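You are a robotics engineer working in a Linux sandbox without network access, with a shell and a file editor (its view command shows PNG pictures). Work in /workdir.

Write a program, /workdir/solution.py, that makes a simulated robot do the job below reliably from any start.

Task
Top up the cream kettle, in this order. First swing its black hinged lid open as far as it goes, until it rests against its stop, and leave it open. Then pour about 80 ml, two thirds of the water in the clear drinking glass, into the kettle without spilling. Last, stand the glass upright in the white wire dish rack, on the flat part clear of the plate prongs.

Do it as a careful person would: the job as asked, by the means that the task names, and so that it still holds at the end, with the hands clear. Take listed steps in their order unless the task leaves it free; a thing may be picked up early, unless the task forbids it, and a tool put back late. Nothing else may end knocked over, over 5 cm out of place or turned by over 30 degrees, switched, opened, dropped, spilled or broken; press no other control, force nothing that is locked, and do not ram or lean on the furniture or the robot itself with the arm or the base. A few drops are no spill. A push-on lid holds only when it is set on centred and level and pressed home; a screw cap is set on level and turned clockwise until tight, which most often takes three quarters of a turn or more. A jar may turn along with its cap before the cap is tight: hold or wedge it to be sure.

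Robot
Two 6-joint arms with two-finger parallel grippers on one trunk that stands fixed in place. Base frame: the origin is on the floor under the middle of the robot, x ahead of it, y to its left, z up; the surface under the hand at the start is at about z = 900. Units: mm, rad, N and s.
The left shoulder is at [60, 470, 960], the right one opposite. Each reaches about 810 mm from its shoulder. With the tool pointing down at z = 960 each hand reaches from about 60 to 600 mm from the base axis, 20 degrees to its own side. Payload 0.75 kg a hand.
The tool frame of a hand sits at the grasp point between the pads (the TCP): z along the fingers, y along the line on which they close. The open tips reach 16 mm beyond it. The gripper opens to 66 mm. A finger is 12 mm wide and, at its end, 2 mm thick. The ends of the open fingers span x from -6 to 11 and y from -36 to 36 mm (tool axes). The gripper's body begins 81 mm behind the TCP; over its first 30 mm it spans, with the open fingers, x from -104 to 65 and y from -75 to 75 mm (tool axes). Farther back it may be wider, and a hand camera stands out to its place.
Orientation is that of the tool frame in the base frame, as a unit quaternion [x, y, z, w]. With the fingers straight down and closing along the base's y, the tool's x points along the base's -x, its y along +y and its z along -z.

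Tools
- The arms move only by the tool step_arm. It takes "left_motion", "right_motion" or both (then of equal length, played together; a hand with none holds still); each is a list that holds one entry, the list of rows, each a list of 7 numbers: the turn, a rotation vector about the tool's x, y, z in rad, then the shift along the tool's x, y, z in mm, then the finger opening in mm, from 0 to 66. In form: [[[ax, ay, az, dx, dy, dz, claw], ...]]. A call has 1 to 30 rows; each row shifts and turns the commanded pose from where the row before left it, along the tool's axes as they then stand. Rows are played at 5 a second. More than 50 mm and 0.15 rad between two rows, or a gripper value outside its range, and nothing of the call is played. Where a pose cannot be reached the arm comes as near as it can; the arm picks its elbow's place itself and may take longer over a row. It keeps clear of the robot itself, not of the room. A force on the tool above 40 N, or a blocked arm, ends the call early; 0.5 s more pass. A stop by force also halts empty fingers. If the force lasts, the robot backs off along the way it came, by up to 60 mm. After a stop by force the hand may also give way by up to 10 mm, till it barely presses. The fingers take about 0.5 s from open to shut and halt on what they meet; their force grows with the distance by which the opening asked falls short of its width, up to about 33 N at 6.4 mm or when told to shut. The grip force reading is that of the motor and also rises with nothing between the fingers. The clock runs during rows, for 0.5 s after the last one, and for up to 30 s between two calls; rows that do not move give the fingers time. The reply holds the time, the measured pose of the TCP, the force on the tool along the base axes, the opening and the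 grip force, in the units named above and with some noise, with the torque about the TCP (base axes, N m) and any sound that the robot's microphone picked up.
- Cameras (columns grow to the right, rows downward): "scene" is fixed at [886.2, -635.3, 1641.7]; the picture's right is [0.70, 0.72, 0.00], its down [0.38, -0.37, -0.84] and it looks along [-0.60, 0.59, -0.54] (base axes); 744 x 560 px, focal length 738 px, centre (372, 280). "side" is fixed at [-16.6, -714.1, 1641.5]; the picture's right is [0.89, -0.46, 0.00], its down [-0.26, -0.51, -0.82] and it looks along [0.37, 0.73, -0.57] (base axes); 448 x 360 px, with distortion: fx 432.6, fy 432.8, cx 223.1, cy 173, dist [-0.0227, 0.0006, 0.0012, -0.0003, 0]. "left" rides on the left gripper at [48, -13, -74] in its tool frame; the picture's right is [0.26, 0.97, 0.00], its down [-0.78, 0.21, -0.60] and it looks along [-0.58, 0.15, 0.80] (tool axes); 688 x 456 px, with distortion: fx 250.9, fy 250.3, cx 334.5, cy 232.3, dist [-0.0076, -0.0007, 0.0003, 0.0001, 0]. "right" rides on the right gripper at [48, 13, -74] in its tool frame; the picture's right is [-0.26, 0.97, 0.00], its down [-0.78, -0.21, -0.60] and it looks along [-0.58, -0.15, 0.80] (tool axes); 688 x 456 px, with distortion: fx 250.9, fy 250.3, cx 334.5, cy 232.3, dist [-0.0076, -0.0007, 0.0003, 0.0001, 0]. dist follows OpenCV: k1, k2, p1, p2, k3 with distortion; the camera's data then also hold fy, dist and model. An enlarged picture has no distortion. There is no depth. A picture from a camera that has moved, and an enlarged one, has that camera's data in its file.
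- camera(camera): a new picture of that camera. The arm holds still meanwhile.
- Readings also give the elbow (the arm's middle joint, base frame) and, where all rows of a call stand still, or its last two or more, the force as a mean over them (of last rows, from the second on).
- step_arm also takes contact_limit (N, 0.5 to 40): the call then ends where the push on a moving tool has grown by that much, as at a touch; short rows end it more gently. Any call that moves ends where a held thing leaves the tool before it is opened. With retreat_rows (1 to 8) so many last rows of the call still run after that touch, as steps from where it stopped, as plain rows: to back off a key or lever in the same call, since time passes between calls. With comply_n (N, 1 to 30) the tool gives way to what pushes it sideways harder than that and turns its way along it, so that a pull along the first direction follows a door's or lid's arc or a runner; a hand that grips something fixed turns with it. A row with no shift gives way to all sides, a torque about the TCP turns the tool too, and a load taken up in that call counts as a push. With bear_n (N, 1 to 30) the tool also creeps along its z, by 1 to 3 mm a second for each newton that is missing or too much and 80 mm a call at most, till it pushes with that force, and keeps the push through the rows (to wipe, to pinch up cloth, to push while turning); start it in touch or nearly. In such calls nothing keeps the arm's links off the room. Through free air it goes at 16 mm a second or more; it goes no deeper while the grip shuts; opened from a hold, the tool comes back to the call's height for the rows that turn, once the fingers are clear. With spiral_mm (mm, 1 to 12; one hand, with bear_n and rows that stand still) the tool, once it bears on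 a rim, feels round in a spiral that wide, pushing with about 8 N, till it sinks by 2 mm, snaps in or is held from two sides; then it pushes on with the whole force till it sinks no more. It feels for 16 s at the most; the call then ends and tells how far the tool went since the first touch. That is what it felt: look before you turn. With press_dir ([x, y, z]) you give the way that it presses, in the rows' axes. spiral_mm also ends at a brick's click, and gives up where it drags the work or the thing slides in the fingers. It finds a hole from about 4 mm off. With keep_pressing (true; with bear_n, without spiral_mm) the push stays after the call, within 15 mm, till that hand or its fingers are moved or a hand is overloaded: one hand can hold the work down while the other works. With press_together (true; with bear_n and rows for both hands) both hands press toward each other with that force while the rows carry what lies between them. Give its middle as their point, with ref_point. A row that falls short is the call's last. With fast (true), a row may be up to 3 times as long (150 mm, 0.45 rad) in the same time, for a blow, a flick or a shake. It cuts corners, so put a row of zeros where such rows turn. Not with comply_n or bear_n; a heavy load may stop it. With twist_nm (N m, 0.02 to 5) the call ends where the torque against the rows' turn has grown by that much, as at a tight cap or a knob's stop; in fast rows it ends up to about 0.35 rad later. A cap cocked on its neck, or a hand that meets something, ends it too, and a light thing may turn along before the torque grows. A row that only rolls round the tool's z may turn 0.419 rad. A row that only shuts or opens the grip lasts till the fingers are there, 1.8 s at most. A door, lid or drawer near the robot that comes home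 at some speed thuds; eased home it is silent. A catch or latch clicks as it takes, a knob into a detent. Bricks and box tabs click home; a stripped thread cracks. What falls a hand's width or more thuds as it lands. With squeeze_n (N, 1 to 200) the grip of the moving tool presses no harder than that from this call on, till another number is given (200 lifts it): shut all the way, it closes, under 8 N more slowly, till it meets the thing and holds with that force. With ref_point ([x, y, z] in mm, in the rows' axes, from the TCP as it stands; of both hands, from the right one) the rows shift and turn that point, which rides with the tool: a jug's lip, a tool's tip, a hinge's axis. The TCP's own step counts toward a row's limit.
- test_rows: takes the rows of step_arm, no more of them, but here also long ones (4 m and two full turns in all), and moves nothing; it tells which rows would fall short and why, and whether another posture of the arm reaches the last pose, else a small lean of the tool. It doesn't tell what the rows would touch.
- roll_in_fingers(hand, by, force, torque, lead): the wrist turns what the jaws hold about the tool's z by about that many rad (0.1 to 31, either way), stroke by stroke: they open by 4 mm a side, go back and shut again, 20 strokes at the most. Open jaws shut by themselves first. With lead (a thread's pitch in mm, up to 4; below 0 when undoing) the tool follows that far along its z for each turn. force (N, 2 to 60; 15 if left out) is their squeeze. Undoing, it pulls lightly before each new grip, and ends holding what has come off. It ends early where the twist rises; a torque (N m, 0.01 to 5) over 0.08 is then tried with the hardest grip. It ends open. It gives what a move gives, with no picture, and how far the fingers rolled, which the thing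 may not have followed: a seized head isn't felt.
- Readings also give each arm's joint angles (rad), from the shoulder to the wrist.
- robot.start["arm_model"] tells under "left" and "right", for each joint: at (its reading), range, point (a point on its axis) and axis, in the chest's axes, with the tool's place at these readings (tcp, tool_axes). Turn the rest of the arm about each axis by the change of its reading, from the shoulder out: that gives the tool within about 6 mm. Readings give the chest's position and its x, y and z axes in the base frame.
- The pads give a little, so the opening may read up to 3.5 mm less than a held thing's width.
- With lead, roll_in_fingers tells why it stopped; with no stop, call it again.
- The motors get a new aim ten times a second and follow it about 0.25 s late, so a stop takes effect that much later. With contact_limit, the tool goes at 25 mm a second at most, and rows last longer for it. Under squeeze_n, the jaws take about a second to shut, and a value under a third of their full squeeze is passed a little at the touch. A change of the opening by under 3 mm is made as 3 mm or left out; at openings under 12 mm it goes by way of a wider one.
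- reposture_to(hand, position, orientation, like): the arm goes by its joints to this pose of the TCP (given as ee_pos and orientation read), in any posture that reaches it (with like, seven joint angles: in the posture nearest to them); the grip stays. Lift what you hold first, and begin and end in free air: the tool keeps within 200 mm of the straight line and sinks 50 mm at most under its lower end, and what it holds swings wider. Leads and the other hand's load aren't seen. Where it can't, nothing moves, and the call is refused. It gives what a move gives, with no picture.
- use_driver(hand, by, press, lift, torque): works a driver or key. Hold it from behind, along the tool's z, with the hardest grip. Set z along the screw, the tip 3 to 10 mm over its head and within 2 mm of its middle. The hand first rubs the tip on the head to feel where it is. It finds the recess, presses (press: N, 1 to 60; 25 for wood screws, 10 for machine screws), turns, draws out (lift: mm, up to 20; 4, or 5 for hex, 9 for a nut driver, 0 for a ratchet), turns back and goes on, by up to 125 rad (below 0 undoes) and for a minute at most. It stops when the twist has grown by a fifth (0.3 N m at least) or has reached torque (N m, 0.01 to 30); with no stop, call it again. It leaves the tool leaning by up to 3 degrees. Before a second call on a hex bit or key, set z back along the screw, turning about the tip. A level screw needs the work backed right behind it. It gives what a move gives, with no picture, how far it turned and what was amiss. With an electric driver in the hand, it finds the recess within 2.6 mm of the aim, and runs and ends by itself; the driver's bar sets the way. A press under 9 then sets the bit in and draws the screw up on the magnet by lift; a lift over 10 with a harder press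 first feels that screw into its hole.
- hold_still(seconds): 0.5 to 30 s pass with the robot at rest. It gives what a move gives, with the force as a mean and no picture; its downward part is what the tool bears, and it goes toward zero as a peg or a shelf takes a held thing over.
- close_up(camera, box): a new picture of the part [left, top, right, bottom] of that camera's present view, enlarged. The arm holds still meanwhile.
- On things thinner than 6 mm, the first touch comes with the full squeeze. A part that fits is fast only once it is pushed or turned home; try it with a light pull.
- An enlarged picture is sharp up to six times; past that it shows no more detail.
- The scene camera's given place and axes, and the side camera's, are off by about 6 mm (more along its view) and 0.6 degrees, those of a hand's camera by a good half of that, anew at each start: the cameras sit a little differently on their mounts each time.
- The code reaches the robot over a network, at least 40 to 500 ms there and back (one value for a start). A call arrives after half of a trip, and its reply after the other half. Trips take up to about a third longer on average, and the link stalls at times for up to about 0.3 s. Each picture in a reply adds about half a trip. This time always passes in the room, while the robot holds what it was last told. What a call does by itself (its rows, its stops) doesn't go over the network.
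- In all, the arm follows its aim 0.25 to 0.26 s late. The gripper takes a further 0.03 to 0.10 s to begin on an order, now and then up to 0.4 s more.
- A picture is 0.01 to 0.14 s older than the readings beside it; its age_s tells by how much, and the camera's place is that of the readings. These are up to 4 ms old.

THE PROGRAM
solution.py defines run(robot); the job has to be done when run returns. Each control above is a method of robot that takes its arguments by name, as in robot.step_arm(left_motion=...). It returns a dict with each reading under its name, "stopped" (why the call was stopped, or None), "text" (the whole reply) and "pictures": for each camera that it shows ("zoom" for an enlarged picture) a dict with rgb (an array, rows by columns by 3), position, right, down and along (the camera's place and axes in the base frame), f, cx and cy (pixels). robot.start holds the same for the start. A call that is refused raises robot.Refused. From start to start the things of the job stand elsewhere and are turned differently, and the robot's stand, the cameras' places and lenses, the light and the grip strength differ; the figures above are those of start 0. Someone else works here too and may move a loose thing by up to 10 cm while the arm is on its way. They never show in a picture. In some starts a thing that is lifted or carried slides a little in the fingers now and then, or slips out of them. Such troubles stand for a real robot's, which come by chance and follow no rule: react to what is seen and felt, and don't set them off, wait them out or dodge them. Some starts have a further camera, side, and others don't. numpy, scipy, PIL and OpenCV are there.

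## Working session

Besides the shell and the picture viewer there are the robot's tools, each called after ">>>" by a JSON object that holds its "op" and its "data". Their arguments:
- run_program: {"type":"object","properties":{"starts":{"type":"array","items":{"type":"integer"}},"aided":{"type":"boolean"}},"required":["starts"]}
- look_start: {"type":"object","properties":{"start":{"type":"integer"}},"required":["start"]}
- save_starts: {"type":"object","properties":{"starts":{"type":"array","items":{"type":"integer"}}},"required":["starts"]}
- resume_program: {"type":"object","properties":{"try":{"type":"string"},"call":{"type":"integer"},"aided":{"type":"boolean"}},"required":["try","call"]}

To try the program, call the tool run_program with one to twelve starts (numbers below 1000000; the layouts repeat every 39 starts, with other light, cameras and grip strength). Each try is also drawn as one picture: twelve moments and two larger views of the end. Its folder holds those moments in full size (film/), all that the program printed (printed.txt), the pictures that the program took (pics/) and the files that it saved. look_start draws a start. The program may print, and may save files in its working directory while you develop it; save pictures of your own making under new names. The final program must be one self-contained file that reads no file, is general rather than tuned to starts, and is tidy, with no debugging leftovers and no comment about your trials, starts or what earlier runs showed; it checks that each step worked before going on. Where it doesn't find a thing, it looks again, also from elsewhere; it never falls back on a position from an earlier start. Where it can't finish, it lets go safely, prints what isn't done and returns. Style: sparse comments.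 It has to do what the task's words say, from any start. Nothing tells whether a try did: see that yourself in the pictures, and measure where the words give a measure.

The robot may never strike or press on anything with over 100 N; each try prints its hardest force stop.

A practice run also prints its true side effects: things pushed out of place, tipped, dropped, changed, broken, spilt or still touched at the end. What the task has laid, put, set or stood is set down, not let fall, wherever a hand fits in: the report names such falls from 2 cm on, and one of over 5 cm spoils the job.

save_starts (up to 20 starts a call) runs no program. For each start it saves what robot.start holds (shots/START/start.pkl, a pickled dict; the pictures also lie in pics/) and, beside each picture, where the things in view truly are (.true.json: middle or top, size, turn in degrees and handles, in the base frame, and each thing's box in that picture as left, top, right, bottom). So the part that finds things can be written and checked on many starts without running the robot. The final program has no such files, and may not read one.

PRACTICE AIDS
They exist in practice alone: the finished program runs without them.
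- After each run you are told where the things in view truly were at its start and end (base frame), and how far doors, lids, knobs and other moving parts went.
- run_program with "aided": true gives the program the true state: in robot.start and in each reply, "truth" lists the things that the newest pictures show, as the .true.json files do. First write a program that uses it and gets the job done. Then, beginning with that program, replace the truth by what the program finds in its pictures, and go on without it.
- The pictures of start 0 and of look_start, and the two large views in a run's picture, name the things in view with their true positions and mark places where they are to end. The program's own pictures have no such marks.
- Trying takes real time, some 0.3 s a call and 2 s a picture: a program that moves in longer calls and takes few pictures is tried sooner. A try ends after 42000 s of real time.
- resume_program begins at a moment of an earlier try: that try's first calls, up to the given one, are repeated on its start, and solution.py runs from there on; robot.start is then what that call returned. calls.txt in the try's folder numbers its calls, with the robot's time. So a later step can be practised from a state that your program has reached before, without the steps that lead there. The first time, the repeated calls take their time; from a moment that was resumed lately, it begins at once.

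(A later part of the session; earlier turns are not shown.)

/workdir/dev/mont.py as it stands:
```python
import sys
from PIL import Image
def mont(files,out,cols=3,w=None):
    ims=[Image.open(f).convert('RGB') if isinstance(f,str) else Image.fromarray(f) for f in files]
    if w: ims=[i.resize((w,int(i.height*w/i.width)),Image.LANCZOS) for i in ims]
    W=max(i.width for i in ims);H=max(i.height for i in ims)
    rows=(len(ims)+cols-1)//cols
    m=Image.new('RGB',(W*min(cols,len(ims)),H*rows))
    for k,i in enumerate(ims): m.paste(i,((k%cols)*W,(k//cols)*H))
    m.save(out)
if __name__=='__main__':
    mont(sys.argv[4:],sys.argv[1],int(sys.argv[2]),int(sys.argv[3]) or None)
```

>>> {"op": "run_program", "data": {"starts": [2040,2043,2046,2049,2052,2055,2058,2061,2064,2067,2070,2073]}}

```text
start 2040: the program ran to its end; ended at 539 s after 314 calls; force stops 0; side effects: none; picture: runs/037_start2040/film.png
truly, at the start (base frame, mm): kettle lid middle [380.0, -24.0, 1099.0], turned to -0.0 degrees (shut 0.0, open 82.0); drinking glass middle [438.0, 134.0, 956.0], turned 41.0 degrees; kettle middle [387.0, -52.0, 998.0], turned -76.0 degrees; rack top [595.0, 310.0, 928.0], turned -90.0 degrees; sponge middle [450.0, 605.0, 916.0]; dishwasher tablet middle [567.0, -432.0, 911.0], turned -86.0 degrees; dishwasher tablet middle [570.0, -470.0, 911.0], turned -83.0 degrees; tablet dish middle [570.0, -470.0, 917.0], turned -86.0 degrees; dishwasher tablet middle [573.0, -508.0, 911.0], turned -80.0 degrees; mug middle [565.0, -325.0, 947.0], turned -130.0 degrees; steel scourer middle [563.0, 606.0, 915.0]; dishwasher program dial middle [255.0, 340.0, 777.0], turned to 0.0 degrees (shut 0.0, open 240.0); washing-up liquid middle [665.0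, 605.0, 1012.0], turned -15.0 degrees; kettle switch middle [299.0, -98.0, 922.0], turned to -0.0 degrees (shut 0.0, open 14.0); carrot end middle [615.0, -665.0, 914.0], turned -80.0 degrees; carrot end middle [595.0, -700.0, 918.0], turned 50.0 degrees
truly, at the end (base frame, mm): kettle lid middle [423.0, -119.0, 1156.0], turned to 82.0 degrees (shut 0.0, open 82.0); drinking glass middle [623.0, 441.0, 984.0], turned -161.0 degrees; kettle middle [418.0, -98.0, 998.0], turned -76.0 degrees; rack top [595.0, 310.0, 928.0], turned -90.0 degrees; sponge middle [450.0, 605.0, 916.0]; dishwasher tablet middle [567.0, -432.0, 911.0], turned -86.0 degrees; dishwasher tablet middle [570.0, -470.0, 911.0], turned -83.0 degrees; tablet dish middle [570.0, -470.0, 917.0], turned -86.0 degrees; dishwasher tablet middle [573.0, -508.0, 911.0], turned -80.0 degrees; mug middle [565.0, -325.0, 947.0], turned -130.0 degrees; steel scourer middle [563.0, 606.0, 915.0]; dishwasher program dial middle [255.0, 340.0, 777.0], turned to 0.0 degrees (shut 0.0, open 240.0); kettle switch middle [330.0, -144.0, 922.0], turned to 0.0 degrees (shut 0.0, open 14.0); washing-up liquid middle [665.0, 605.0, 1012.0], turned -15.0 degrees; carrot end middle [615.0, -665.0, 914.0], turned -80.0 degrees; carrot end middle [595.0, -700.0, 918.0], turned 50.0 degrees
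truly, parts that move: kettle lid turns from 0 (shut) to 82 (open) degrees: -0 at the start, -0 to 82 on the way, 82 at the end; dishwasher program dial turns from 0 (shut) to 240 (open) degrees: 0 at the start, 0 to 0 on the way, 0 at the end; kettle switch turns from 0 (shut) to 14 (open) degrees: -0 at the start, -0 to -0 on the way, 0 at the end; top kitchen unit drawer slides from 0 (shut) to 460 (open) mm: 0 at the start, 0 to 0 on the way, 0 at the end; dishwasher start button slides from 0 (shut) to 2 (open) mm: -0 at the start, -0 to -0 on the way, -0 at the end; soap pump slides from 0 (shut) to 13 (open) mm: -0 at the start, -0 to -0 on the way, -0 at the end
Setback: the kettle is not where it was
Poured 81 of 120 ml

start 2043: the program ran to its end; ended at 430 s after 222 calls; force stops 0; side effects: none; picture: runs/037_start2043/film.png
truly, at the start (base frame, mm): kettle lid middle [334.0, 56.0, 1099.0], turned to -0.0 degrees (shut 0.0, open 82.0); drinking glass middle [416.0, 328.0, 956.0], turned 95.0 degrees; kettle middle [355.0, 37.0, 998.0], turned -41.0 degrees; rack top [595.0, 310.0, 928.0], turned -90.0 degrees; sponge middle [450.0, 605.0, 916.0]; dishwasher tablet middle [570.0, -470.0, 911.0], turned -83.0 degrees; dishwasher tablet middle [567.0, -432.0, 911.0], turned -86.0 degrees; tablet dish middle [570.0, -470.0, 917.0], turned -86.0 degrees; dishwasher tablet middle [573.0, -508.0, 911.0], turned -80.0 degrees; mug middle [565.0, -325.0, 947.0], turned -130.0 degrees; steel scourer middle [563.0, 606.0, 915.0]; dishwasher program dial middle [255.0, 340.0, 777.0], turned to 0.0 degrees (shut 0.0, open 240.0); washing-up liquid middle [665.0, 605.0, 1012.0], turned -15.0 degrees; carrot end middle [615.0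, -665.0, 914.0], turned -80.0 degrees; carrot end middle [595.0, -700.0, 918.0], turned 50.0 degrees; teaspoon middle [665.0, -510.0, 907.0], turned -82.0 degrees
truly, at the end (base frame, mm): kettle lid middle [372.0, 24.0, 1156.0], turned to 81.9 degrees (shut 0.0, open 82.0); drinking glass middle [621.0, 440.0, 984.0], turned -78.0 degrees; kettle middle [355.0, 38.0, 998.0], turned -41.0 degrees; rack top [595.0, 310.0, 928.0], turned -90.0 degrees; sponge middle [450.0, 605.0, 916.0]; dishwasher tablet middle [570.0, -470.0, 911.0], turned -83.0 degrees; dishwasher tablet middle [567.0, -432.0, 911.0], turned -86.0 degrees; tablet dish middle [570.0, -470.0, 917.0], turned -86.0 degrees; dishwasher tablet middle [573.0, -508.0, 911.0], turned -80.0 degrees; steel scourer middle [563.0, 606.0, 915.0]; mug middle [565.0, -325.0, 947.0], turned -130.0 degrees; dishwasher program dial middle [255.0, 340.0, 777.0], turned to 0.0 degrees (shut 0.0, open 240.0); washing-up liquid middle [665.0, 605.0, 1012.0], turned -15.0 degrees; carrot end middle [615.0, -665.0, 914.0], turned -80.0 degrees; carrot end middle [595.0, -700.0, 918.0], turned 50.0 degrees
truly, parts that move: kettle lid turns from 0 (shut) to 82 (open) degrees: -0 at the start, -0 to 82 on the way, 81.9 at the end; dishwasher program dial turns from 0 (shut) to 240 (open) degrees: 0 at the start, 0 to 0 on the way, 0 at the end; kettle switch turns from 0 (shut) to 14 (open) degrees: -0 at the start, -0 to -0 on the way, 0 at the end; dishwasher power button slides from 0 (shut) to 2 (open) mm: -0 at the start, -0 to -0 on the way, -0 at the end; dishwasher start button slides from 0 (shut) to 2 (open) mm: -0 at the start, -0 to -0 on the way, -0 at the end; top kitchen unit drawer slides from 0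 (shut) to 460 (open) mm: 0 at the start, 0 to 0 on the way, 0 at the end; soap pump slides from 0 (shut) to 13 (open) mm: -0 at the start, -0 to -0 on the way, -0 at the end
Poured 83 of 120 ml

start 2046: the program ran to its end; ended at 425 s after 221 calls; force stops 0; side effects: none; picture: runs/037_start2046/film.png
truly, at the start (base frame, mm): kettle lid middle [321.0, -22.0, 1099.0], turned to -0.0 degrees (shut 0.0, open 82.0); drinking glass middle [429.0, 360.0, 956.0], turned -153.0 degrees; kettle middle [318.0, 6.0, 998.0], turned 97.0 degrees; rack top [595.0, 310.0, 928.0], turned -90.0 degrees; sponge middle [450.0, 605.0, 916.0]; dishwasher tablet middle [567.0, -432.0, 911.0], turned -86.0 degrees; dishwasher tablet middle [570.0, -470.0, 911.0], turned -83.0 degrees; tablet dish middle [570.0, -470.0, 917.0], turned -86.0 degrees; dishwasher tablet middle [573.0, -508.0, 911.0], turned -80.0 degrees; mug middle [565.0, -325.0, 947.0], turned -130.0 degrees; steel scourer middle [563.0, 606.0, 915.0]; dishwasher power button middle [264.0, 400.0, 771.0], slid to -0.0 (shut 0.0, open 2.0); dishwasher program dial middle [255.0, 340.0, 777.0], turned to 0.0 degrees (shut 0.0, open 240.0); washing-up liquid middle [665.0, 605.0, 1012.0], turned -15.0 degrees; carrot end middle [615.0, -665.0, 914.0], turned -80.0 degrees; carrot end middle [595.0, -700.0, 918.0], turned 50.0 degrees
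truly, at the end (base frame, mm): kettle lid middle [315.0, 26.0, 1156.0], turned to 81.8 degrees (shut 0.0, open 82.0); drinking glass middle [623.0, 441.0, 984.0], turned 30.0 degrees; kettle middle [318.0, 5.0, 998.0], turned 97.0 degrees; rack top [595.0, 310.0, 928.0], turned -90.0 degrees; sponge middle [450.0, 605.0, 916.0]; dishwasher tablet middle [567.0, -432.0, 911.0], turned -86.0 degrees; dishwasher tablet middle [570.0, -470.0, 911.0], turned -83.0 degrees; tablet dish middle [570.0, -470.0, 917.0], turned -86.0 degrees; dishwasher tablet middle [573.0, -508.0, 911.0], turned -80.0 degrees; steel scourer middle [563.0, 606.0, 915.0]; mug middle [565.0, -325.0, 947.0], turned -130.0 degrees; dishwasher power button middle [264.0, 400.0, 771.0], slid to -0.0 (shut 0.0, open 2.0); dishwasher program dial middle [255.0, 340.0, 777.0], turned to 0.0 degrees (shut 0.0, open 240.0); washing-up liquid middle [665.0, 605.0, 1012.0], turned -15.0 degrees
truly, parts that move: kettle lid turns from 0 (shut) to 82 (open) degrees: -0 at the start, -0 to 82 on the way, 81.8 at the end; dishwasher power button slides from 0 (shut) to 2 (open) mm: -0 at the start, -0 to -0 on the way, -0 at the end; dishwasher program dial turns from 0 (shut) to 240 (open) degrees: 0 at the start, 0 to 0 on the way, 0 at the end; kettle switch turns from 0 (shut) to 14 (open) degrees: -0 at the start, -0 to -0 on the way, 0 at the end; top kitchen unit drawer slides from 0 (shut) to 460 (open) mm: 0 at the start, 0 to 0 on the way, 0 at the end; dishwasher start button slides from 0 (shut) to 2 (open) mm: -0 at the start, -0 to -0 on the way, -0 at the end; soap pump slides from 0 (shut) to 13 (open) mm: -0 at the start, -0 to -0 on the way, -0 at the end
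Poured 81 of 120 ml

start 2049: the program ran to its end; ended at 465 s after 236 calls; force stops 0; side effects: none; picture: runs/037_start2049/film.png
truly, at the start (base frame, mm): kettle lid middle [339.0, -10.0, 1099.0], turned to -0.0 degrees (shut 0.0, open 82.0); drinking glass middle [375.0, 158.0, 956.0], turned -128.0 degrees; kettle middle [367.0, -11.0, 998.0], turned -2.0 degrees; rack top [595.0, 310.0, 928.0], turned -90.0 degrees; sponge middle [450.0, 605.0, 916.0]; dishwasher tablet middle [567.0, -432.0, 911.0], turned -86.0 degrees; dishwasher tablet middle [570.0, -470.0, 911.0], turned -83.0 degrees; tablet dish middle [570.0, -470.0, 917.0], turned -86.0 degrees; dishwasher tablet middle [573.0, -508.0, 911.0], turned -80.0 degrees; mug middle [565.0, -325.0, 947.0], turned -130.0 degrees; steel scourer middle [563.0, 606.0, 915.0]; dishwasher program dial middle [255.0, 340.0, 777.0], turned to 0.0 degrees (shut 0.0, open 240.0); washing-up liquid middle [665.0, 605.0, 1012.0], turned -15.0 degrees; kettle switch middle [388.0, -109.0, 922.0], turned to -0.0 degrees (shut 0.0, open 14.0); carrot end middle [615.0, -665.0, 914.0], turned -80.0 degrees; carrot end middle [595.0, -700.0, 918.0], turned 50.0 degrees
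truly, at the end (base frame, mm): kettle lid middle [388.0, -11.0, 1156.0], turned to 81.9 degrees (shut 0.0, open 82.0); drinking glass middle [620.0, 439.0, 984.0], turned -49.0 degrees; kettle middle [366.0, -11.0, 998.0], turned -3.0 degrees; rack top [595.0, 310.0, 928.0], turned -90.0 degrees; sponge middle [450.0, 605.0, 916.0]; dishwasher tablet middle [567.0, -432.0, 911.0], turned -86.0 degrees; dishwasher tablet middle [570.0, -470.0, 911.0], turned -83.0 degrees; tablet dish middle [570.0, -470.0, 917.0], turned -86.0 degrees; dishwasher tablet middle [573.0, -508.0, 911.0], turned -80.0 degrees; steel scourer middle [563.0, 606.0, 915.0]; mug middle [565.0, -325.0, 947.0], turned -130.0 degrees; dishwasher power button middle [264.0, 400.0, 771.0], slid to -0.0 (shut 0.0, open 2.0); dishwasher program dial middle [255.0, 340.0, 777.0], turned to 0.0 degrees (shut 0.0, open 240.0); washing-up liquid middle [665.0, 605.0, 1012.0], turned -15.0 degrees; kettle switch middle [386.0, -108.0, 922.0], turned to 0.0 degrees (shut 0.0, open 14.0); carrot end middle [615.0, -665.0, 914.0], turned -80.0 degrees
truly, parts that move: kettle lid turns from 0 (shut) to 82 (open) degrees: -0 at the start, -0 to 82 on the way, 81.9 at the end; dishwasher program dial turns from 0 (shut) to 240 (open) degrees: 0 at the start, 0 to 0 on the way, 0 at the end; kettle switch turns from 0 (shut) to 14 (open) degrees: -0 at the start, -0 to -0 on the way, 0 at the end; top kitchen unit drawer slides from 0 (shut) to 460 (open) mm: 0 at the start, 0 to 0 on the way, 0 at the end; dishwasher start button slides from 0 (shut) to 2 (open) mm: -0 at the start, -0 to -0 on the way, -0 at the end; dishwasher power button slides from 0 (shut) to 2 (open) mm: -0 at the start, -0 to -0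 on the way, -0 at the end; soap pump slides from 0 (shut) to 13 (open) mm: -0 at the start, -0 to -0 on the way, -0 at the end
Poured 78 of 120 ml

start 2052: the program ran to its end; ended at 411 s after 237 calls; force stops 0; side effects: none; picture: runs/037_start2052/film.png
truly, at the start (base frame, mm): kettle lid middle [368.0, -31.0, 1099.0], turned to -0.0 degrees (shut 0.0, open 82.0); drinking glass middle [443.0, 227.0, 956.0], turned 106.0 degrees; kettle middle [351.0, -53.0, 998.0], turned -127.0 degrees; rack top [595.0, 310.0, 928.0], turned -90.0 degrees; sponge middle [450.0, 605.0, 916.0]; dishwasher tablet middle [567.0, -432.0, 911.0], turned -86.0 degrees; dishwasher tablet middle [570.0, -470.0, 911.0], turned -83.0 degrees; tablet dish middle [570.0, -470.0, 917.0], turned -86.0 degrees; dishwasher tablet middle [573.0, -508.0, 911.0], turned -80.0 degrees; mug middle [565.0, -325.0, 947.0], turned -130.0 degrees; steel scourer middle [563.0, 606.0, 915.0]; dishwasher program dial middle [255.0, 340.0, 777.0], turned to 0.0 degrees (shut 0.0, open 240.0); washing-up liquid middle [665.0, 605.0, 1012.0], turned -15.0 degrees; carrot end middle [615.0, -665.0, 914.0], turned -80.0 degrees; carrot end middle [595.0, -700.0, 918.0], turned 50.0 degrees
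truly, at the end (base frame, mm): kettle lid middle [341.0, -68.0, 1156.0], turned to 81.8 degrees (shut 0.0, open 82.0); drinking glass middle [622.0, 439.0, 984.0], turned 169.0 degrees; kettle middle [353.0, -50.0, 998.0], turned -125.0 degrees; rack top [595.0, 310.0, 928.0], turned -90.0 degrees; sponge middle [450.0, 605.0, 916.0]; dishwasher tablet middle [567.0, -432.0, 911.0], turned -86.0 degrees; dishwasher tablet middle [570.0, -470.0, 911.0], turned -83.0 degrees; tablet dish middle [570.0, -470.0, 917.0], turned -86.0 degrees; dishwasher tablet middle [573.0, -508.0, 911.0], turned -80.0 degrees; steel scourer middle [563.0, 606.0, 915.0]; mug middle [565.0, -325.0, 947.0], turned -130.0 degrees; washing-up liquid middle [665.0, 605.0, 1012.0], turned -15.0 degrees; carrot end middle [615.0, -665.0, 914.0], turned -80.0 degrees; carrot end middle [595.0, -700.0, 918.0], turned 50.0 degrees
truly, parts that move: kettle lid turns from 0 (shut) to 82 (open) degrees: -0 at the start, -0 to 82 on the way, 81.8 at the end; dishwasher program dial turns from 0 (shut) to 240 (open) degrees: 0 at the start, 0 to 0 on the way, 0 at the end; kettle switch turns from 0 (shut) to 14 (open) degrees: -0 at the start, -0 to -0 on the way, 0 at the end; soap pump slides from 0 (shut) to 13 (open) mm: -0 at the start, -0 to -0 on the way, -0 at the end
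Poured 79 of 120 ml

start 2055: the program ran to its end; ended at 420 s after 247 calls; force stops 0; side effects: none; picture: runs/037_start2055/film.png
truly, at the start (base frame, mm): kettle lid middle [378.0, 42.0, 1099.0], turned to -0.0 degrees (shut 0.0, open 82.0); drinking glass middle [433.0, 194.0, 956.0], turned -60.0 degrees; kettle middle [350.0, 41.0, 998.0], turned -176.0 degrees; rack top [595.0, 310.0, 928.0], turned -90.0 degrees; sponge middle [450.0, 605.0, 916.0]; dishwasher tablet middle [567.0, -432.0, 911.0], turned -86.0 degrees; dishwasher tablet middle [570.0, -470.0, 911.0], turned -83.0 degrees; tablet dish middle [570.0, -470.0, 917.0], turned -86.0 degrees; dishwasher tablet middle [573.0, -508.0, 911.0], turned -80.0 degrees; mug middle [565.0, -325.0, 947.0], turned -130.0 degrees; steel scourer middle [563.0, 606.0, 915.0]; dishwasher program dial middle [255.0, 340.0, 777.0], turned to 0.0 degrees (shut 0.0, open 240.0); kettle switch middle [318.0, 135.0, 922.0], turned to -0.0 degrees (shut 0.0, open 14.0); washing-up liquid middle [665.0, 605.0, 1012.0], turned -15.0 degrees; carrot end middle [615.0, -665.0, 914.0], turned -80.0 degrees; carrot end middle [595.0, -700.0, 918.0], turned 50.0 degrees
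truly, at the end (base frame, mm): kettle lid middle [333.0, 40.0, 1156.0], turned to 82.0 degrees (shut 0.0, open 82.0); drinking glass middle [623.0, 439.0, 984.0], turned 12.0 degrees; kettle middle [355.0, 43.0, 998.0], turned -175.0 degrees; rack top [595.0, 310.0, 928.0], turned -90.0 degrees; sponge middle [450.0, 605.0, 916.0]; dishwasher tablet middle [567.0, -432.0, 911.0], turned -86.0 degrees; dishwasher tablet middle [570.0, -470.0, 911.0], turned -83.0 degrees; tablet dish middle [570.0, -470.0, 917.0], turned -86.0 degrees; dishwasher tablet middle [573.0, -508.0, 911.0], turned -80.0 degrees; steel scourer middle [563.0, 606.0, 915.0]; mug middle [565.0, -325.0, 947.0], turned -130.0 degrees; dishwasher program dial middle [255.0, 340.0, 777.0], turned to 0.0 degrees (shut 0.0, open 240.0); kettle switch middle [322.0, 137.0, 922.0], turned to 0.0 degrees (shut 0.0, open 14.0); washing-up liquid middle [665.0, 605.0, 1012.0], turned -15.0 degrees
truly, parts that move: kettle lid turns from 0 (shut) to 82 (open) degrees: -0 at the start, -0 to 82 on the way, 82 at the end; dishwasher program dial turns from 0 (shut) to 240 (open) degrees: 0 at the start, 0 to 0 on the way, 0 at the end; kettle switch turns from 0 (shut) to 14 (open) degrees: -0 at the start, -0 to -0 on the way, 0 at the end; dishwasher start button slides from 0 (shut) to 2 (open) mm: -0 at the start, -0 to -0 on the way, -0 at the end; top kitchen unit drawer slides from 0 (shut) to 460 (open) mm: 0 at the start, 0 to 0 on the way, 0 at the end; soap pump slides from 0 (shut) to 13 (open) mm: -0 at the start, -0 to -0 on the way, -0 at the end
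Setback: the lid is no longer seen to be open
Poured 85 of 123 ml

start 2058: the program ran to its end; ended at 417 s after 224 calls; force stops 0; side effects: none; picture: runs/037_start2058/film.png
truly, at the start (base frame, mm): kettle lid middle [336.0, 27.0, 1099.0], turned to -0.0 degrees (shut 0.0, open 82.0); drinking glass middle [419.0, 191.0, 956.0], turned -122.0 degrees; kettle middle [363.0, 18.0, 998.0], turned -16.0 degrees; rack top [595.0, 360.0, 928.0], turned -90.0 degrees; sponge middle [450.0, 655.0, 916.0]; dishwasher tablet middle [573.0, -458.0, 911.0], turned -80.0 degrees; dishwasher tablet middle [570.0, -420.0, 911.0], turned -83.0 degrees; tablet dish middle [570.0, -420.0, 917.0], turned -86.0 degrees; dishwasher tablet middle [567.0, -382.0, 911.0], turned -86.0 degrees; dishwasher program dial middle [255.0, 390.0, 777.0], turned to 0.0 degrees (shut 0.0, open 240.0); mug middle [565.0, -275.0, 947.0], turned -130.0 degrees; steel scourer middle [563.0, 656.0, 915.0]; carrot end middle [595.0, -650.0, 918.0], turned 50.0 degrees; carrot end middle [615.0, -615.0, 914.0], turned -80.0 degrees; side plate middle [615.0, -640.0, 910.0], turned -90.0 degrees; washing-up liquid middle [665.0, 655.0, 1012.0], turned -15.0 degrees
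truly, at the end (base frame, mm): kettle lid middle [383.0, 13.0, 1156.0], turned to 82.0 degrees (shut 0.0, open 82.0); drinking glass middle [621.0, 461.0, 984.0], turned -50.0 degrees; kettle middle [362.0, 19.0, 998.0], turned -16.0 degrees; rack top [595.0, 360.0, 928.0], turned -90.0 degrees; sponge middle [450.0, 655.0, 916.0]; dishwasher tablet middle [573.0, -458.0, 911.0], turned -80.0 degrees; dishwasher tablet middle [570.0, -420.0, 911.0], turned -83.0 degrees; tablet dish middle [570.0, -420.0, 917.0], turned -86.0 degrees; dishwasher tablet middle [567.0, -382.0, 911.0], turned -86.0 degrees; dishwasher power button middle [264.0, 450.0, 771.0], slid to -0.0 (shut 0.0, open 2.0); dishwasher program dial middle [255.0, 390.0, 777.0], turned to 0.0 degrees (shut 0.0, open 240.0); steel scourer middle [563.0, 656.0, 915.0]; mug middle [565.0, -275.0, 947.0], turned -130.0 degrees; carrot end middle [595.0, -650.0, 918.0], turned 50.0 degrees; carrot end middle [615.0, -615.0, 914.0], turned -80.0 degrees; side plate middle [615.0, -640.0, 910.0], turned -90.0 degrees
truly, parts that move: kettle lid turns from 0 (shut) to 82 (open) degrees: -0 at the start, -0 to 82 on the way, 82 at the end; dishwasher program dial turns from 0 (shut) to 240 (open) degrees: 0 at the start, 0 to 0 on the way, 0 at the end; kettle switch turns from 0 (shut) to 14 (open) degrees: -0 at the start, -0 to -0 on the way, 0 at the end; top kitchen unit drawer slides from 0 (shut) to 460 (open) mm: 0 at the start, 0 to 0 on the way, 0 at the end; dishwasher start button slides from 0 (shut) to 2 (open) mm: -0 at the start, -0 to -0 on the way, -0 at the end; dishwasher power button slides from 0 (shut) to 2 (open) mm: -0 at the start, -0 to -0 on the way, -0 at the end
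Poured 82 of 120 ml

start 2061: the program ran to its end; ended at 529 s after 232 calls; force stops 0; side effects: none; picture: runs/037_start2061/film.png
truly, at the start (base frame, mm): kettle lid middle [378.0, -12.0, 1099.0], turned to -0.0 degrees (shut 0.0, open 82.0); drinking glass middle [277.0, 279.0, 956.0], turned -180.0 degrees; kettle middle [351.0, -4.0, 998.0], turned 166.0 degrees; rack top [595.0, 360.0, 928.0], turned -90.0 degrees; sponge middle [450.0, 655.0, 916.0]; dishwasher tablet middle [573.0, -458.0, 911.0], turned -80.0 degrees; dishwasher tablet middle [570.0, -420.0, 911.0], turned -83.0 degrees; tablet dish middle [570.0, -420.0, 917.0], turned -86.0 degrees; dishwasher tablet middle [567.0, -382.0, 911.0], turned -86.0 degrees; steel scourer middle [563.0, 656.0, 915.0]; mug middle [565.0, -275.0, 947.0], turned -130.0 degrees; carrot end middle [595.0, -650.0, 918.0], turned 50.0 degrees; carrot end middle [615.0, -615.0, 914.0], turned -80.0 degrees; side plate middle [615.0, -640.0, 910.0], turned -90.0 degrees; washing-up liquid middle [665.0, 655.0, 1012.0], turned -15.0 degrees; teaspoon middle [665.0, -460.0, 907.0], turned -82.0 degrees
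truly, at the end (base frame, mm): kettle lid middle [328.0, 1.0, 1156.0], turned to 82.0 degrees (shut 0.0, open 82.0); drinking glass middle [621.0, 461.0, 984.0], turned -109.0 degrees; kettle middle [349.0, -4.0, 998.0], turned 165.0 degrees; rack top [595.0, 360.0, 928.0], turned -90.0 degrees; sponge middle [450.0, 655.0, 916.0]; dishwasher tablet middle [573.0, -458.0, 911.0], turned -80.0 degrees; dishwasher tablet middle [570.0, -420.0, 911.0], turned -83.0 degrees; tablet dish middle [570.0, -420.0, 917.0], turned -86.0 degrees; dishwasher tablet middle [567.0, -382.0, 911.0], turned -86.0 degrees; dishwasher program dial middle [255.0, 390.0, 777.0], turned to 0.0 degrees (shut 0.0, open 240.0); steel scourer middle [563.0, 656.0, 915.0]; mug middle [565.0, -275.0, 947.0], turned -130.0 degrees; carrot end middle [595.0, -650.0, 918.0], turned 50.0 degrees; carrot end middle [615.0, -615.0, 914.0], turned -80.0 degrees; side plate middle [615.0, -640.0, 910.0], turned -90.0 degrees; washing-up liquid middle [665.0, 655.0, 1012.0], turned -15.0 degrees
truly, parts that move: kettle lid turns from 0 (shut) to 82 (open) degrees: -0 at the start, -0 to 82 on the way, 82 at the end; kettle switch turns from 0 (shut) to 14 (open) degrees: -0 at the start, -0 to -0 on the way, 0 at the end; dishwasher program dial turns from 0 (shut) to 240 (open) degrees: 0 at the start, 0 to 0 on the way, 0 at the end; top kitchen unit drawer slides from 0 (shut) to 460 (open) mm: 0 at the start, 0 to 0 on the way, 0 at the end; dishwasher power button slides from 0 (shut) to 2 (open) mm: -0 at the start, -0 to -0 on the way, -0 at the end; dishwasher start button slides from 0 (shut) to 2 (open) mm: -0 at the start, -0 to -0 on the way, -0 at the end
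Poured 80 of 121 ml

start 2064: the program ran to its end; ended at 449 s after 226 calls; force stops 0; side effects: none; picture: runs/037_start2064/film.png
truly, at the start (base frame, mm): kettle lid middle [337.0, -102.0, 1099.0], turned to -0.0 degrees (shut 0.0, open 82.0); drinking glass middle [407.0, 230.0, 956.0], turned -8.0 degrees; kettle middle [364.0, -111.0, 998.0], turned -18.0 degrees; rack top [595.0, 310.0, 928.0], turned -90.0 degrees; sponge middle [450.0, 605.0, 916.0]; kettle switch middle [357.0, -210.0, 922.0], turned to -0.0 degrees (shut 0.0, open 14.0); dishwasher tablet middle [567.0, -432.0, 911.0], turned -86.0 degrees; dishwasher tablet middle [570.0, -470.0, 911.0], turned -83.0 degrees; tablet dish middle [570.0, -470.0, 917.0], turned -86.0 degrees; dishwasher tablet middle [573.0, -508.0, 911.0], turned -80.0 degrees; mug middle [565.0, -325.0, 947.0], turned -130.0 degrees; steel scourer middle [563.0, 606.0, 915.0]; dishwasher program dial middle [255.0, 340.0, 777.0], turned to 0.0 degrees (shut 0.0, open 240.0); washing-up liquid middle [665.0, 605.0, 1012.0], turned -15.0 degrees; carrot end middle [615.0, -665.0, 914.0], turned -80.0 degrees; carrot end middle [595.0, -700.0, 918.0], turned 50.0 degrees
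truly, at the end (base frame, mm): kettle lid middle [383.0, -116.0, 1156.0], turned to 81.9 degrees (shut 0.0, open 82.0); drinking glass middle [622.0, 439.0, 984.0], turned 62.0 degrees; kettle middle [362.0, -109.0, 998.0], turned -18.0 degrees; rack top [595.0, 310.0, 928.0], turned -90.0 degrees; sponge middle [450.0, 605.0, 916.0]; kettle switch middle [355.0, -209.0, 922.0], turned to 0.0 degrees (shut 0.0, open 14.0); dishwasher tablet middle [570.0, -470.0, 911.0], turned -83.0 degrees; dishwasher tablet middle [567.0, -432.0, 911.0], turned -86.0 degrees; tablet dish middle [570.0, -470.0, 917.0], turned -86.0 degrees; dishwasher tablet middle [573.0, -508.0, 911.0], turned -80.0 degrees; mug middle [565.0, -325.0, 947.0], turned -130.0 degrees; steel scourer middle [563.0, 606.0, 915.0]; dishwasher program dial middle [255.0, 340.0, 777.0], turned to 0.0 degrees (shut 0.0, open 240.0); washing-up liquid middle [665.0, 605.0, 1012.0], turned -15.0 degrees; carrot end middle [615.0, -665.0, 914.0], turned -80.0 degrees; carrot end middle [595.0, -700.0, 918.0], turned 50.0 degrees
truly, parts that move: kettle lid turns from 0 (shut) to 82 (open) degrees: -0 at the start, -0 to 82 on the way, 81.9 at the end; kettle switch turns from 0 (shut) to 14 (open) degrees: -0 at the start, -0 to -0 on the way, 0 at the end; dishwasher program dial turns from 0 (shut) to 240 (open) degrees: 0 at the start, 0 to 0 on the way, 0 at the end; top kitchen unit drawer slides from 0 (shut) to 460 (open) mm: 0 at the start, 0 to 0 on the way, 0 at the end; soap pump slides from 0 (shut) to 13 (open) mm: -0 at the start, -0 to -0 on the way, -0 at the end
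Poured 80 of 119 ml

start 2067: the program ran to its end; ended at 394 s after 225 calls; force stops 0; side effects: none; picture: runs/037_start2067/film.png
truly, at the start (base frame, mm): kettle lid middle [340.0, -34.0, 1099.0], turned to -0.0 degrees (shut 0.0, open 82.0); drinking glass middle [456.0, 257.0, 956.0], turned 162.0 degrees; kettle middle [342.0, -62.0, 998.0], turned -84.0 degrees; rack top [595.0, 210.0, 928.0], turned -90.0 degrees; sponge middle [450.0, 505.0, 916.0]; mug middle [565.0, -425.0, 947.0], turned -130.0 degrees; steel scourer middle [563.0, 506.0, 915.0]; dishwasher tablet middle [567.0, -532.0, 911.0], turned -86.0 degrees; dishwasher tablet middle [570.0, -570.0, 911.0], turned -83.0 degrees; tablet dish middle [570.0, -570.0, 917.0], turned -86.0 degrees; dishwasher tablet middle [573.0, -608.0, 911.0], turned -80.0 degrees; washing-up liquid middle [665.0, 505.0, 1012.0], turned -15.0 degrees; top kitchen unit drawer middle [484.0, -353.0, 772.0], slid to 0.0 (shut 0.0, open 460.0); kettle switch middle [249.0, -96.0, 922.0], turned to -0.0 degrees (shut 0.0, open 14.0); dishwasher program dial middle [255.0, 240.0, 777.0], turned to 0.0 degrees (shut 0.0, open 240.0)
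truly, at the end (base frame, mm): kettle lid middle [344.0, -82.0, 1156.0], turned to 82.0 degrees (shut 0.0, open 82.0); drinking glass middle [622.0, 308.0, 984.0], turned 153.0 degrees; kettle middle [341.0, -60.0, 998.0], turned -84.0 degrees; rack top [595.0, 210.0, 928.0], turned -90.0 degrees; sponge middle [450.0, 505.0, 916.0]; mug middle [565.0, -425.0, 947.0], turned -130.0 degrees; steel scourer middle [563.0, 506.0, 915.0]; dishwasher tablet middle [567.0, -532.0, 911.0], turned -86.0 degrees; dishwasher tablet middle [570.0, -570.0, 911.0], turned -83.0 degrees; tablet dish middle [570.0, -570.0, 917.0], turned -86.0 degrees; dishwasher tablet middle [573.0, -608.0, 911.0], turned -80.0 degrees; washing-up liquid middle [665.0, 505.0, 1012.0], turned -15.0 degrees; dishwasher program dial middle [255.0, 240.0, 777.0], turned to 0.0 degrees (shut 0.0, open 240.0); kettle switch middle [248.0, -94.0, 922.0], turned to 0.0 degrees (shut 0.0, open 14.0); top kitchen unit drawer middle [484.0, -353.0, 772.0], slid to 0.0 (shut 0.0, open 460.0)
truly, parts that move: kettle lid turns from 0 (shut) to 82 (open) degrees: -0 at the start, -0 to 82 on the way, 82 at the end; top kitchen unit drawer slides from 0 (shut) to 460 (open) mm: 0 at the start, 0 to 0 on the way, 0 at the end; kettle switch turns from 0 (shut) to 14 (open) degrees: -0 at the start, -0 to -0 on the way, 0 at the end; dishwasher program dial turns from 0 (shut) to 240 (open) degrees: 0 at the start, 0 to 0 on the way, 0 at the end; dishwasher power button slides from 0 (shut) to 2 (open) mm: -0 at the start, -0 to -0 on the way, -0 at the end; dishwasher start button slides from 0 (shut) to 2 (open) mm: -0 at the start, -0 to -0 on the way, -0 at the end; soap pump slides from 0 (shut) to 13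 (open) mm: -0 at the start, -0 to -0 on the way, -0 at the end
Poured 75 of 121 ml

start 2070: the program ran to its end; ended at 761 s after 405 calls; force stops 0; side effects: none; picture: runs/037_start2070/film.png
truly, at the start (base frame, mm): kettle lid middle [362.0, -107.0, 1099.0], turned to -0.0 degrees (shut 0.0, open 82.0); drinking glass middle [410.0, 198.0, 956.0], turned 101.0 degrees; kettle middle [334.0, -101.0, 998.0], turned 169.0 degrees; rack top [595.0, 310.0, 928.0], turned -90.0 degrees; sponge middle [450.0, 605.0, 916.0]; dishwasher tablet middle [567.0, -432.0, 911.0], turned -86.0 degrees; dishwasher tablet middle [570.0, -470.0, 911.0], turned -83.0 degrees; tablet dish middle [570.0, -470.0, 917.0], turned -86.0 degrees; dishwasher tablet middle [573.0, -508.0, 911.0], turned -80.0 degrees; mug middle [565.0, -325.0, 947.0], turned -130.0 degrees; steel scourer middle [563.0, 606.0, 915.0]; washing-up liquid middle [665.0, 605.0, 1012.0], turned -15.0 degrees; carrot end middle [615.0, -665.0, 914.0], turned -80.0 degrees; carrot end middle [595.0, -700.0, 918.0], turned 50.0 degrees
truly, at the end (base frame, mm): kettle lid middle [331.0, -125.0, 1156.0], turned to 81.9 degrees (shut 0.0, open 82.0); drinking glass middle [624.0, 439.0, 984.0], turned 24.0 degrees; kettle middle [352.0, -131.0, 998.0], turned 163.0 degrees; rack top [595.0, 310.0, 928.0], turned -90.0 degrees; sponge middle [450.0, 605.0, 916.0]; dishwasher tablet middle [567.0, -432.0, 911.0], turned -86.0 degrees; dishwasher tablet middle [570.0, -470.0, 911.0], turned -83.0 degrees; tablet dish middle [570.0, -470.0, 917.0], turned -86.0 degrees; dishwasher tablet middle [573.0, -508.0, 911.0], turned -80.0 degrees; mug middle [565.0, -325.0, 947.0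], turned -130.0 degrees; steel scourer middle [563.0, 606.0, 915.0]; washing-up liquid middle [665.0, 605.0, 1012.0], turned -15.0 degrees; carrot end middle [615.0, -665.0, 914.0], turned -80.0 degrees; carrot end middle [595.0, -700.0, 918.0], turned 50.0 degrees; teaspoon middle [665.0, -510.0, 907.0], turned -82.0 degrees
truly, parts that move: kettle lid turns from 0 (shut) to 82 (open) degrees: -0 at the start, -0 to 82 on the way, 81.9 at the end; kettle switch turns from 0 (shut) to 14 (open) degrees: -0 at the start, -0 to -0 on the way, 0 at the end; dishwasher program dial turns from 0 (shut) to 240 (open) degrees: 0 at the start, 0 to 0 on the way, 0 at the end; top kitchen unit drawer slides from 0 (shut) to 460 (open) mm: 0 at the start, 0 to 0 on the way, 0 at the end; dishwasher power button slides from 0 (shut) to 2 (open) mm: -0 at the start, -0 to -0 on the way, -0 at the end; soap pump slides from 0 (shut) to 13 (open) mm: -0 at the start, -0 to -0 on the way, -0 at the end
Setback: the lid did not stay open
Setback: the kettle is not where it was
Poured 80 of 120 ml

start 2073: the program ran to its end; ended at 513 s after 295 calls; force stops 0; side effects: none; picture: runs/037_start2073/film.png
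truly, at the start (base frame, mm): kettle lid middle [360.0, -27.0, 1099.0], turned to -0.0 degrees (shut 0.0, open 82.0); drinking glass middle [299.0, 315.0, 956.0], turned -12.0 degrees; kettle middle [357.0, 1.0, 998.0], turned 98.0 degrees; rack top [595.0, 310.0, 928.0], turned -90.0 degrees; sponge middle [450.0, 605.0, 916.0]; dishwasher tablet middle [567.0, -432.0, 911.0], turned -86.0 degrees; dishwasher tablet middle [570.0, -470.0, 911.0], turned -83.0 degrees; tablet dish middle [570.0, -470.0, 917.0], turned -86.0 degrees; dishwasher tablet middle [573.0, -508.0, 911.0], turned -80.0 degrees; mug middle [565.0, -325.0, 947.0], turned -130.0 degrees; steel scourer middle [563.0, 606.0, 915.0]; dishwasher program dial middle [255.0, 340.0, 777.0], turned to 0.0 degrees (shut 0.0, open 240.0); washing-up liquid middle [665.0, 605.0, 1012.0], turned -15.0 degrees; carrot end middle [615.0, -665.0, 914.0], turned -80.0 degrees; carrot end middle [595.0, -700.0, 918.0], turned 50.0 degrees
truly, at the end (base frame, mm): kettle lid middle [352.0, 22.0, 1156.0], turned to 82.0 degrees (shut 0.0, open 82.0); drinking glass middle [622.0, 440.0, 984.0], turned -11.0 degrees; kettle middle [355.0, 0.0, 998.0], turned 97.0 degrees; rack top [595.0, 310.0, 928.0], turned -90.0 degrees; sponge middle [450.0, 605.0, 916.0]; dishwasher tablet middle [567.0, -432.0, 911.0], turned -86.0 degrees; dishwasher tablet middle [570.0, -470.0, 911.0], turned -83.0 degrees; tablet dish middle [570.0, -470.0, 917.0], turned -86.0 degrees; dishwasher tablet middle [573.0, -508.0, 911.0], turned -80.0 degrees; steel scourer middle [563.0, 606.0, 915.0]; mug middle [565.0, -325.0, 947.0], turned -130.0 degrees; dishwasher power button middle [264.0, 400.0, 771.0], slid to -0.0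 (shut 0.0, open 2.0); dishwasher program dial middle [255.0, 340.0, 777.0], turned to 0.0 degrees (shut 0.0, open 240.0); washing-up liquid middle [665.0, 605.0, 1012.0], turned -15.0 degrees; carrot end middle [615.0, -665.0, 914.0], turned -80.0 degrees; carrot end middle [595.0, -700.0, 918.0], turned 50.0 degrees
truly, parts that move: kettle lid turns from 0 (shut) to 82 (open) degrees: -0 at the start, -0 to 82 on the way, 82 at the end; dishwasher program dial turns from 0 (shut) to 240 (open) degrees: 0 at the start, 0 to 0 on the way, 0 at the end; kettle switch turns from 0 (shut) to 14 (open) degrees: -0 at the start, -0 to -0 on the way, 0 at the end; top kitchen unit drawer slides from 0 (shut) to 460 (open) mm: 0 at the start, 0 to 0 on the way, 0 at the end; dishwasher start button slides from 0 (shut) to 2 (open) mm: -0 at the start, -0 to -0 on the way, -0 at the end; dishwasher power button slides from 0 (shut) to 2 (open) mm: -0 at the start, -0 to -0 on the way, -0 at the end; soap pump slides from 0 (shut) to 13 (open) mm: -0 at the start, -0 to -0 on the way, -0 at the end
Poured 75 of 121 ml
```

```bash
cd /workdir/dev; python - <<'EOF'
import glob
from mont import mont
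fs=[sorted(glob.glob(f'/workdir/runs/037_start{s}/film/*.png'))[-1] for s in range(2040,2074,3)]
mont(fs,'v.png',4,480)
EOF
ls ../runs/037_start2070/pics | grep png | sed -n 1,90p | tr '\n' ' '
```

```text
000_left.png 000_right.png 000_scene.png 000_side.png 001_scene.png 004_left.png 007_left.png 009_left.png 014_right.png 017_right.png 018_zoom.png 019_scene.png 020_side.png 023_right.png 024_zoom.png 029_scene.png 030_side.png 034_left.png 051_left.png 079_scene.png 080_side.png 084_scene.png 085_side.png 091_zoom.png 094_left.png 095_scene.png 096_side.png 098_scene.png 099_side.png 102_right.png 104_zoom.png 105_zoom.png 106_scene.png 107_side.png 108_left.png 109_right.png 115_left.png 118_left.png 121_right.png 124_right.png 125_zoom.png 126_scene.png 127_side.png 131_zoom.png 134_left.png 135_scene.png 136_side.png 138_scene.png 139_side.png 142_right.png 143_zoom.png 148_scene.png 149_side.png 152_left.png 165_left.png 191_scene.png 192_side.png 195_scene.png 196_side.png 201_zoom.png 204_left.png 205_zoom.png 206_zoom.png 207_zoom.png 208_zoom.png 209_scene.png 210_side.png 212_left.png 213_zoom.png 214_zoom.png 215_scene.png 216_side.png 217_scene.png 218_side.png 220_left.png 221_zoom.png 222_zoom.png 223_scene.png 224_side.png 225_left.png 226_scene.png 227_side.png 230_left.png 237_left.png 244_zoom.png 245_zoom.png 246_left.png 247_left.png 248_zoom.png 249_scene.png 
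```

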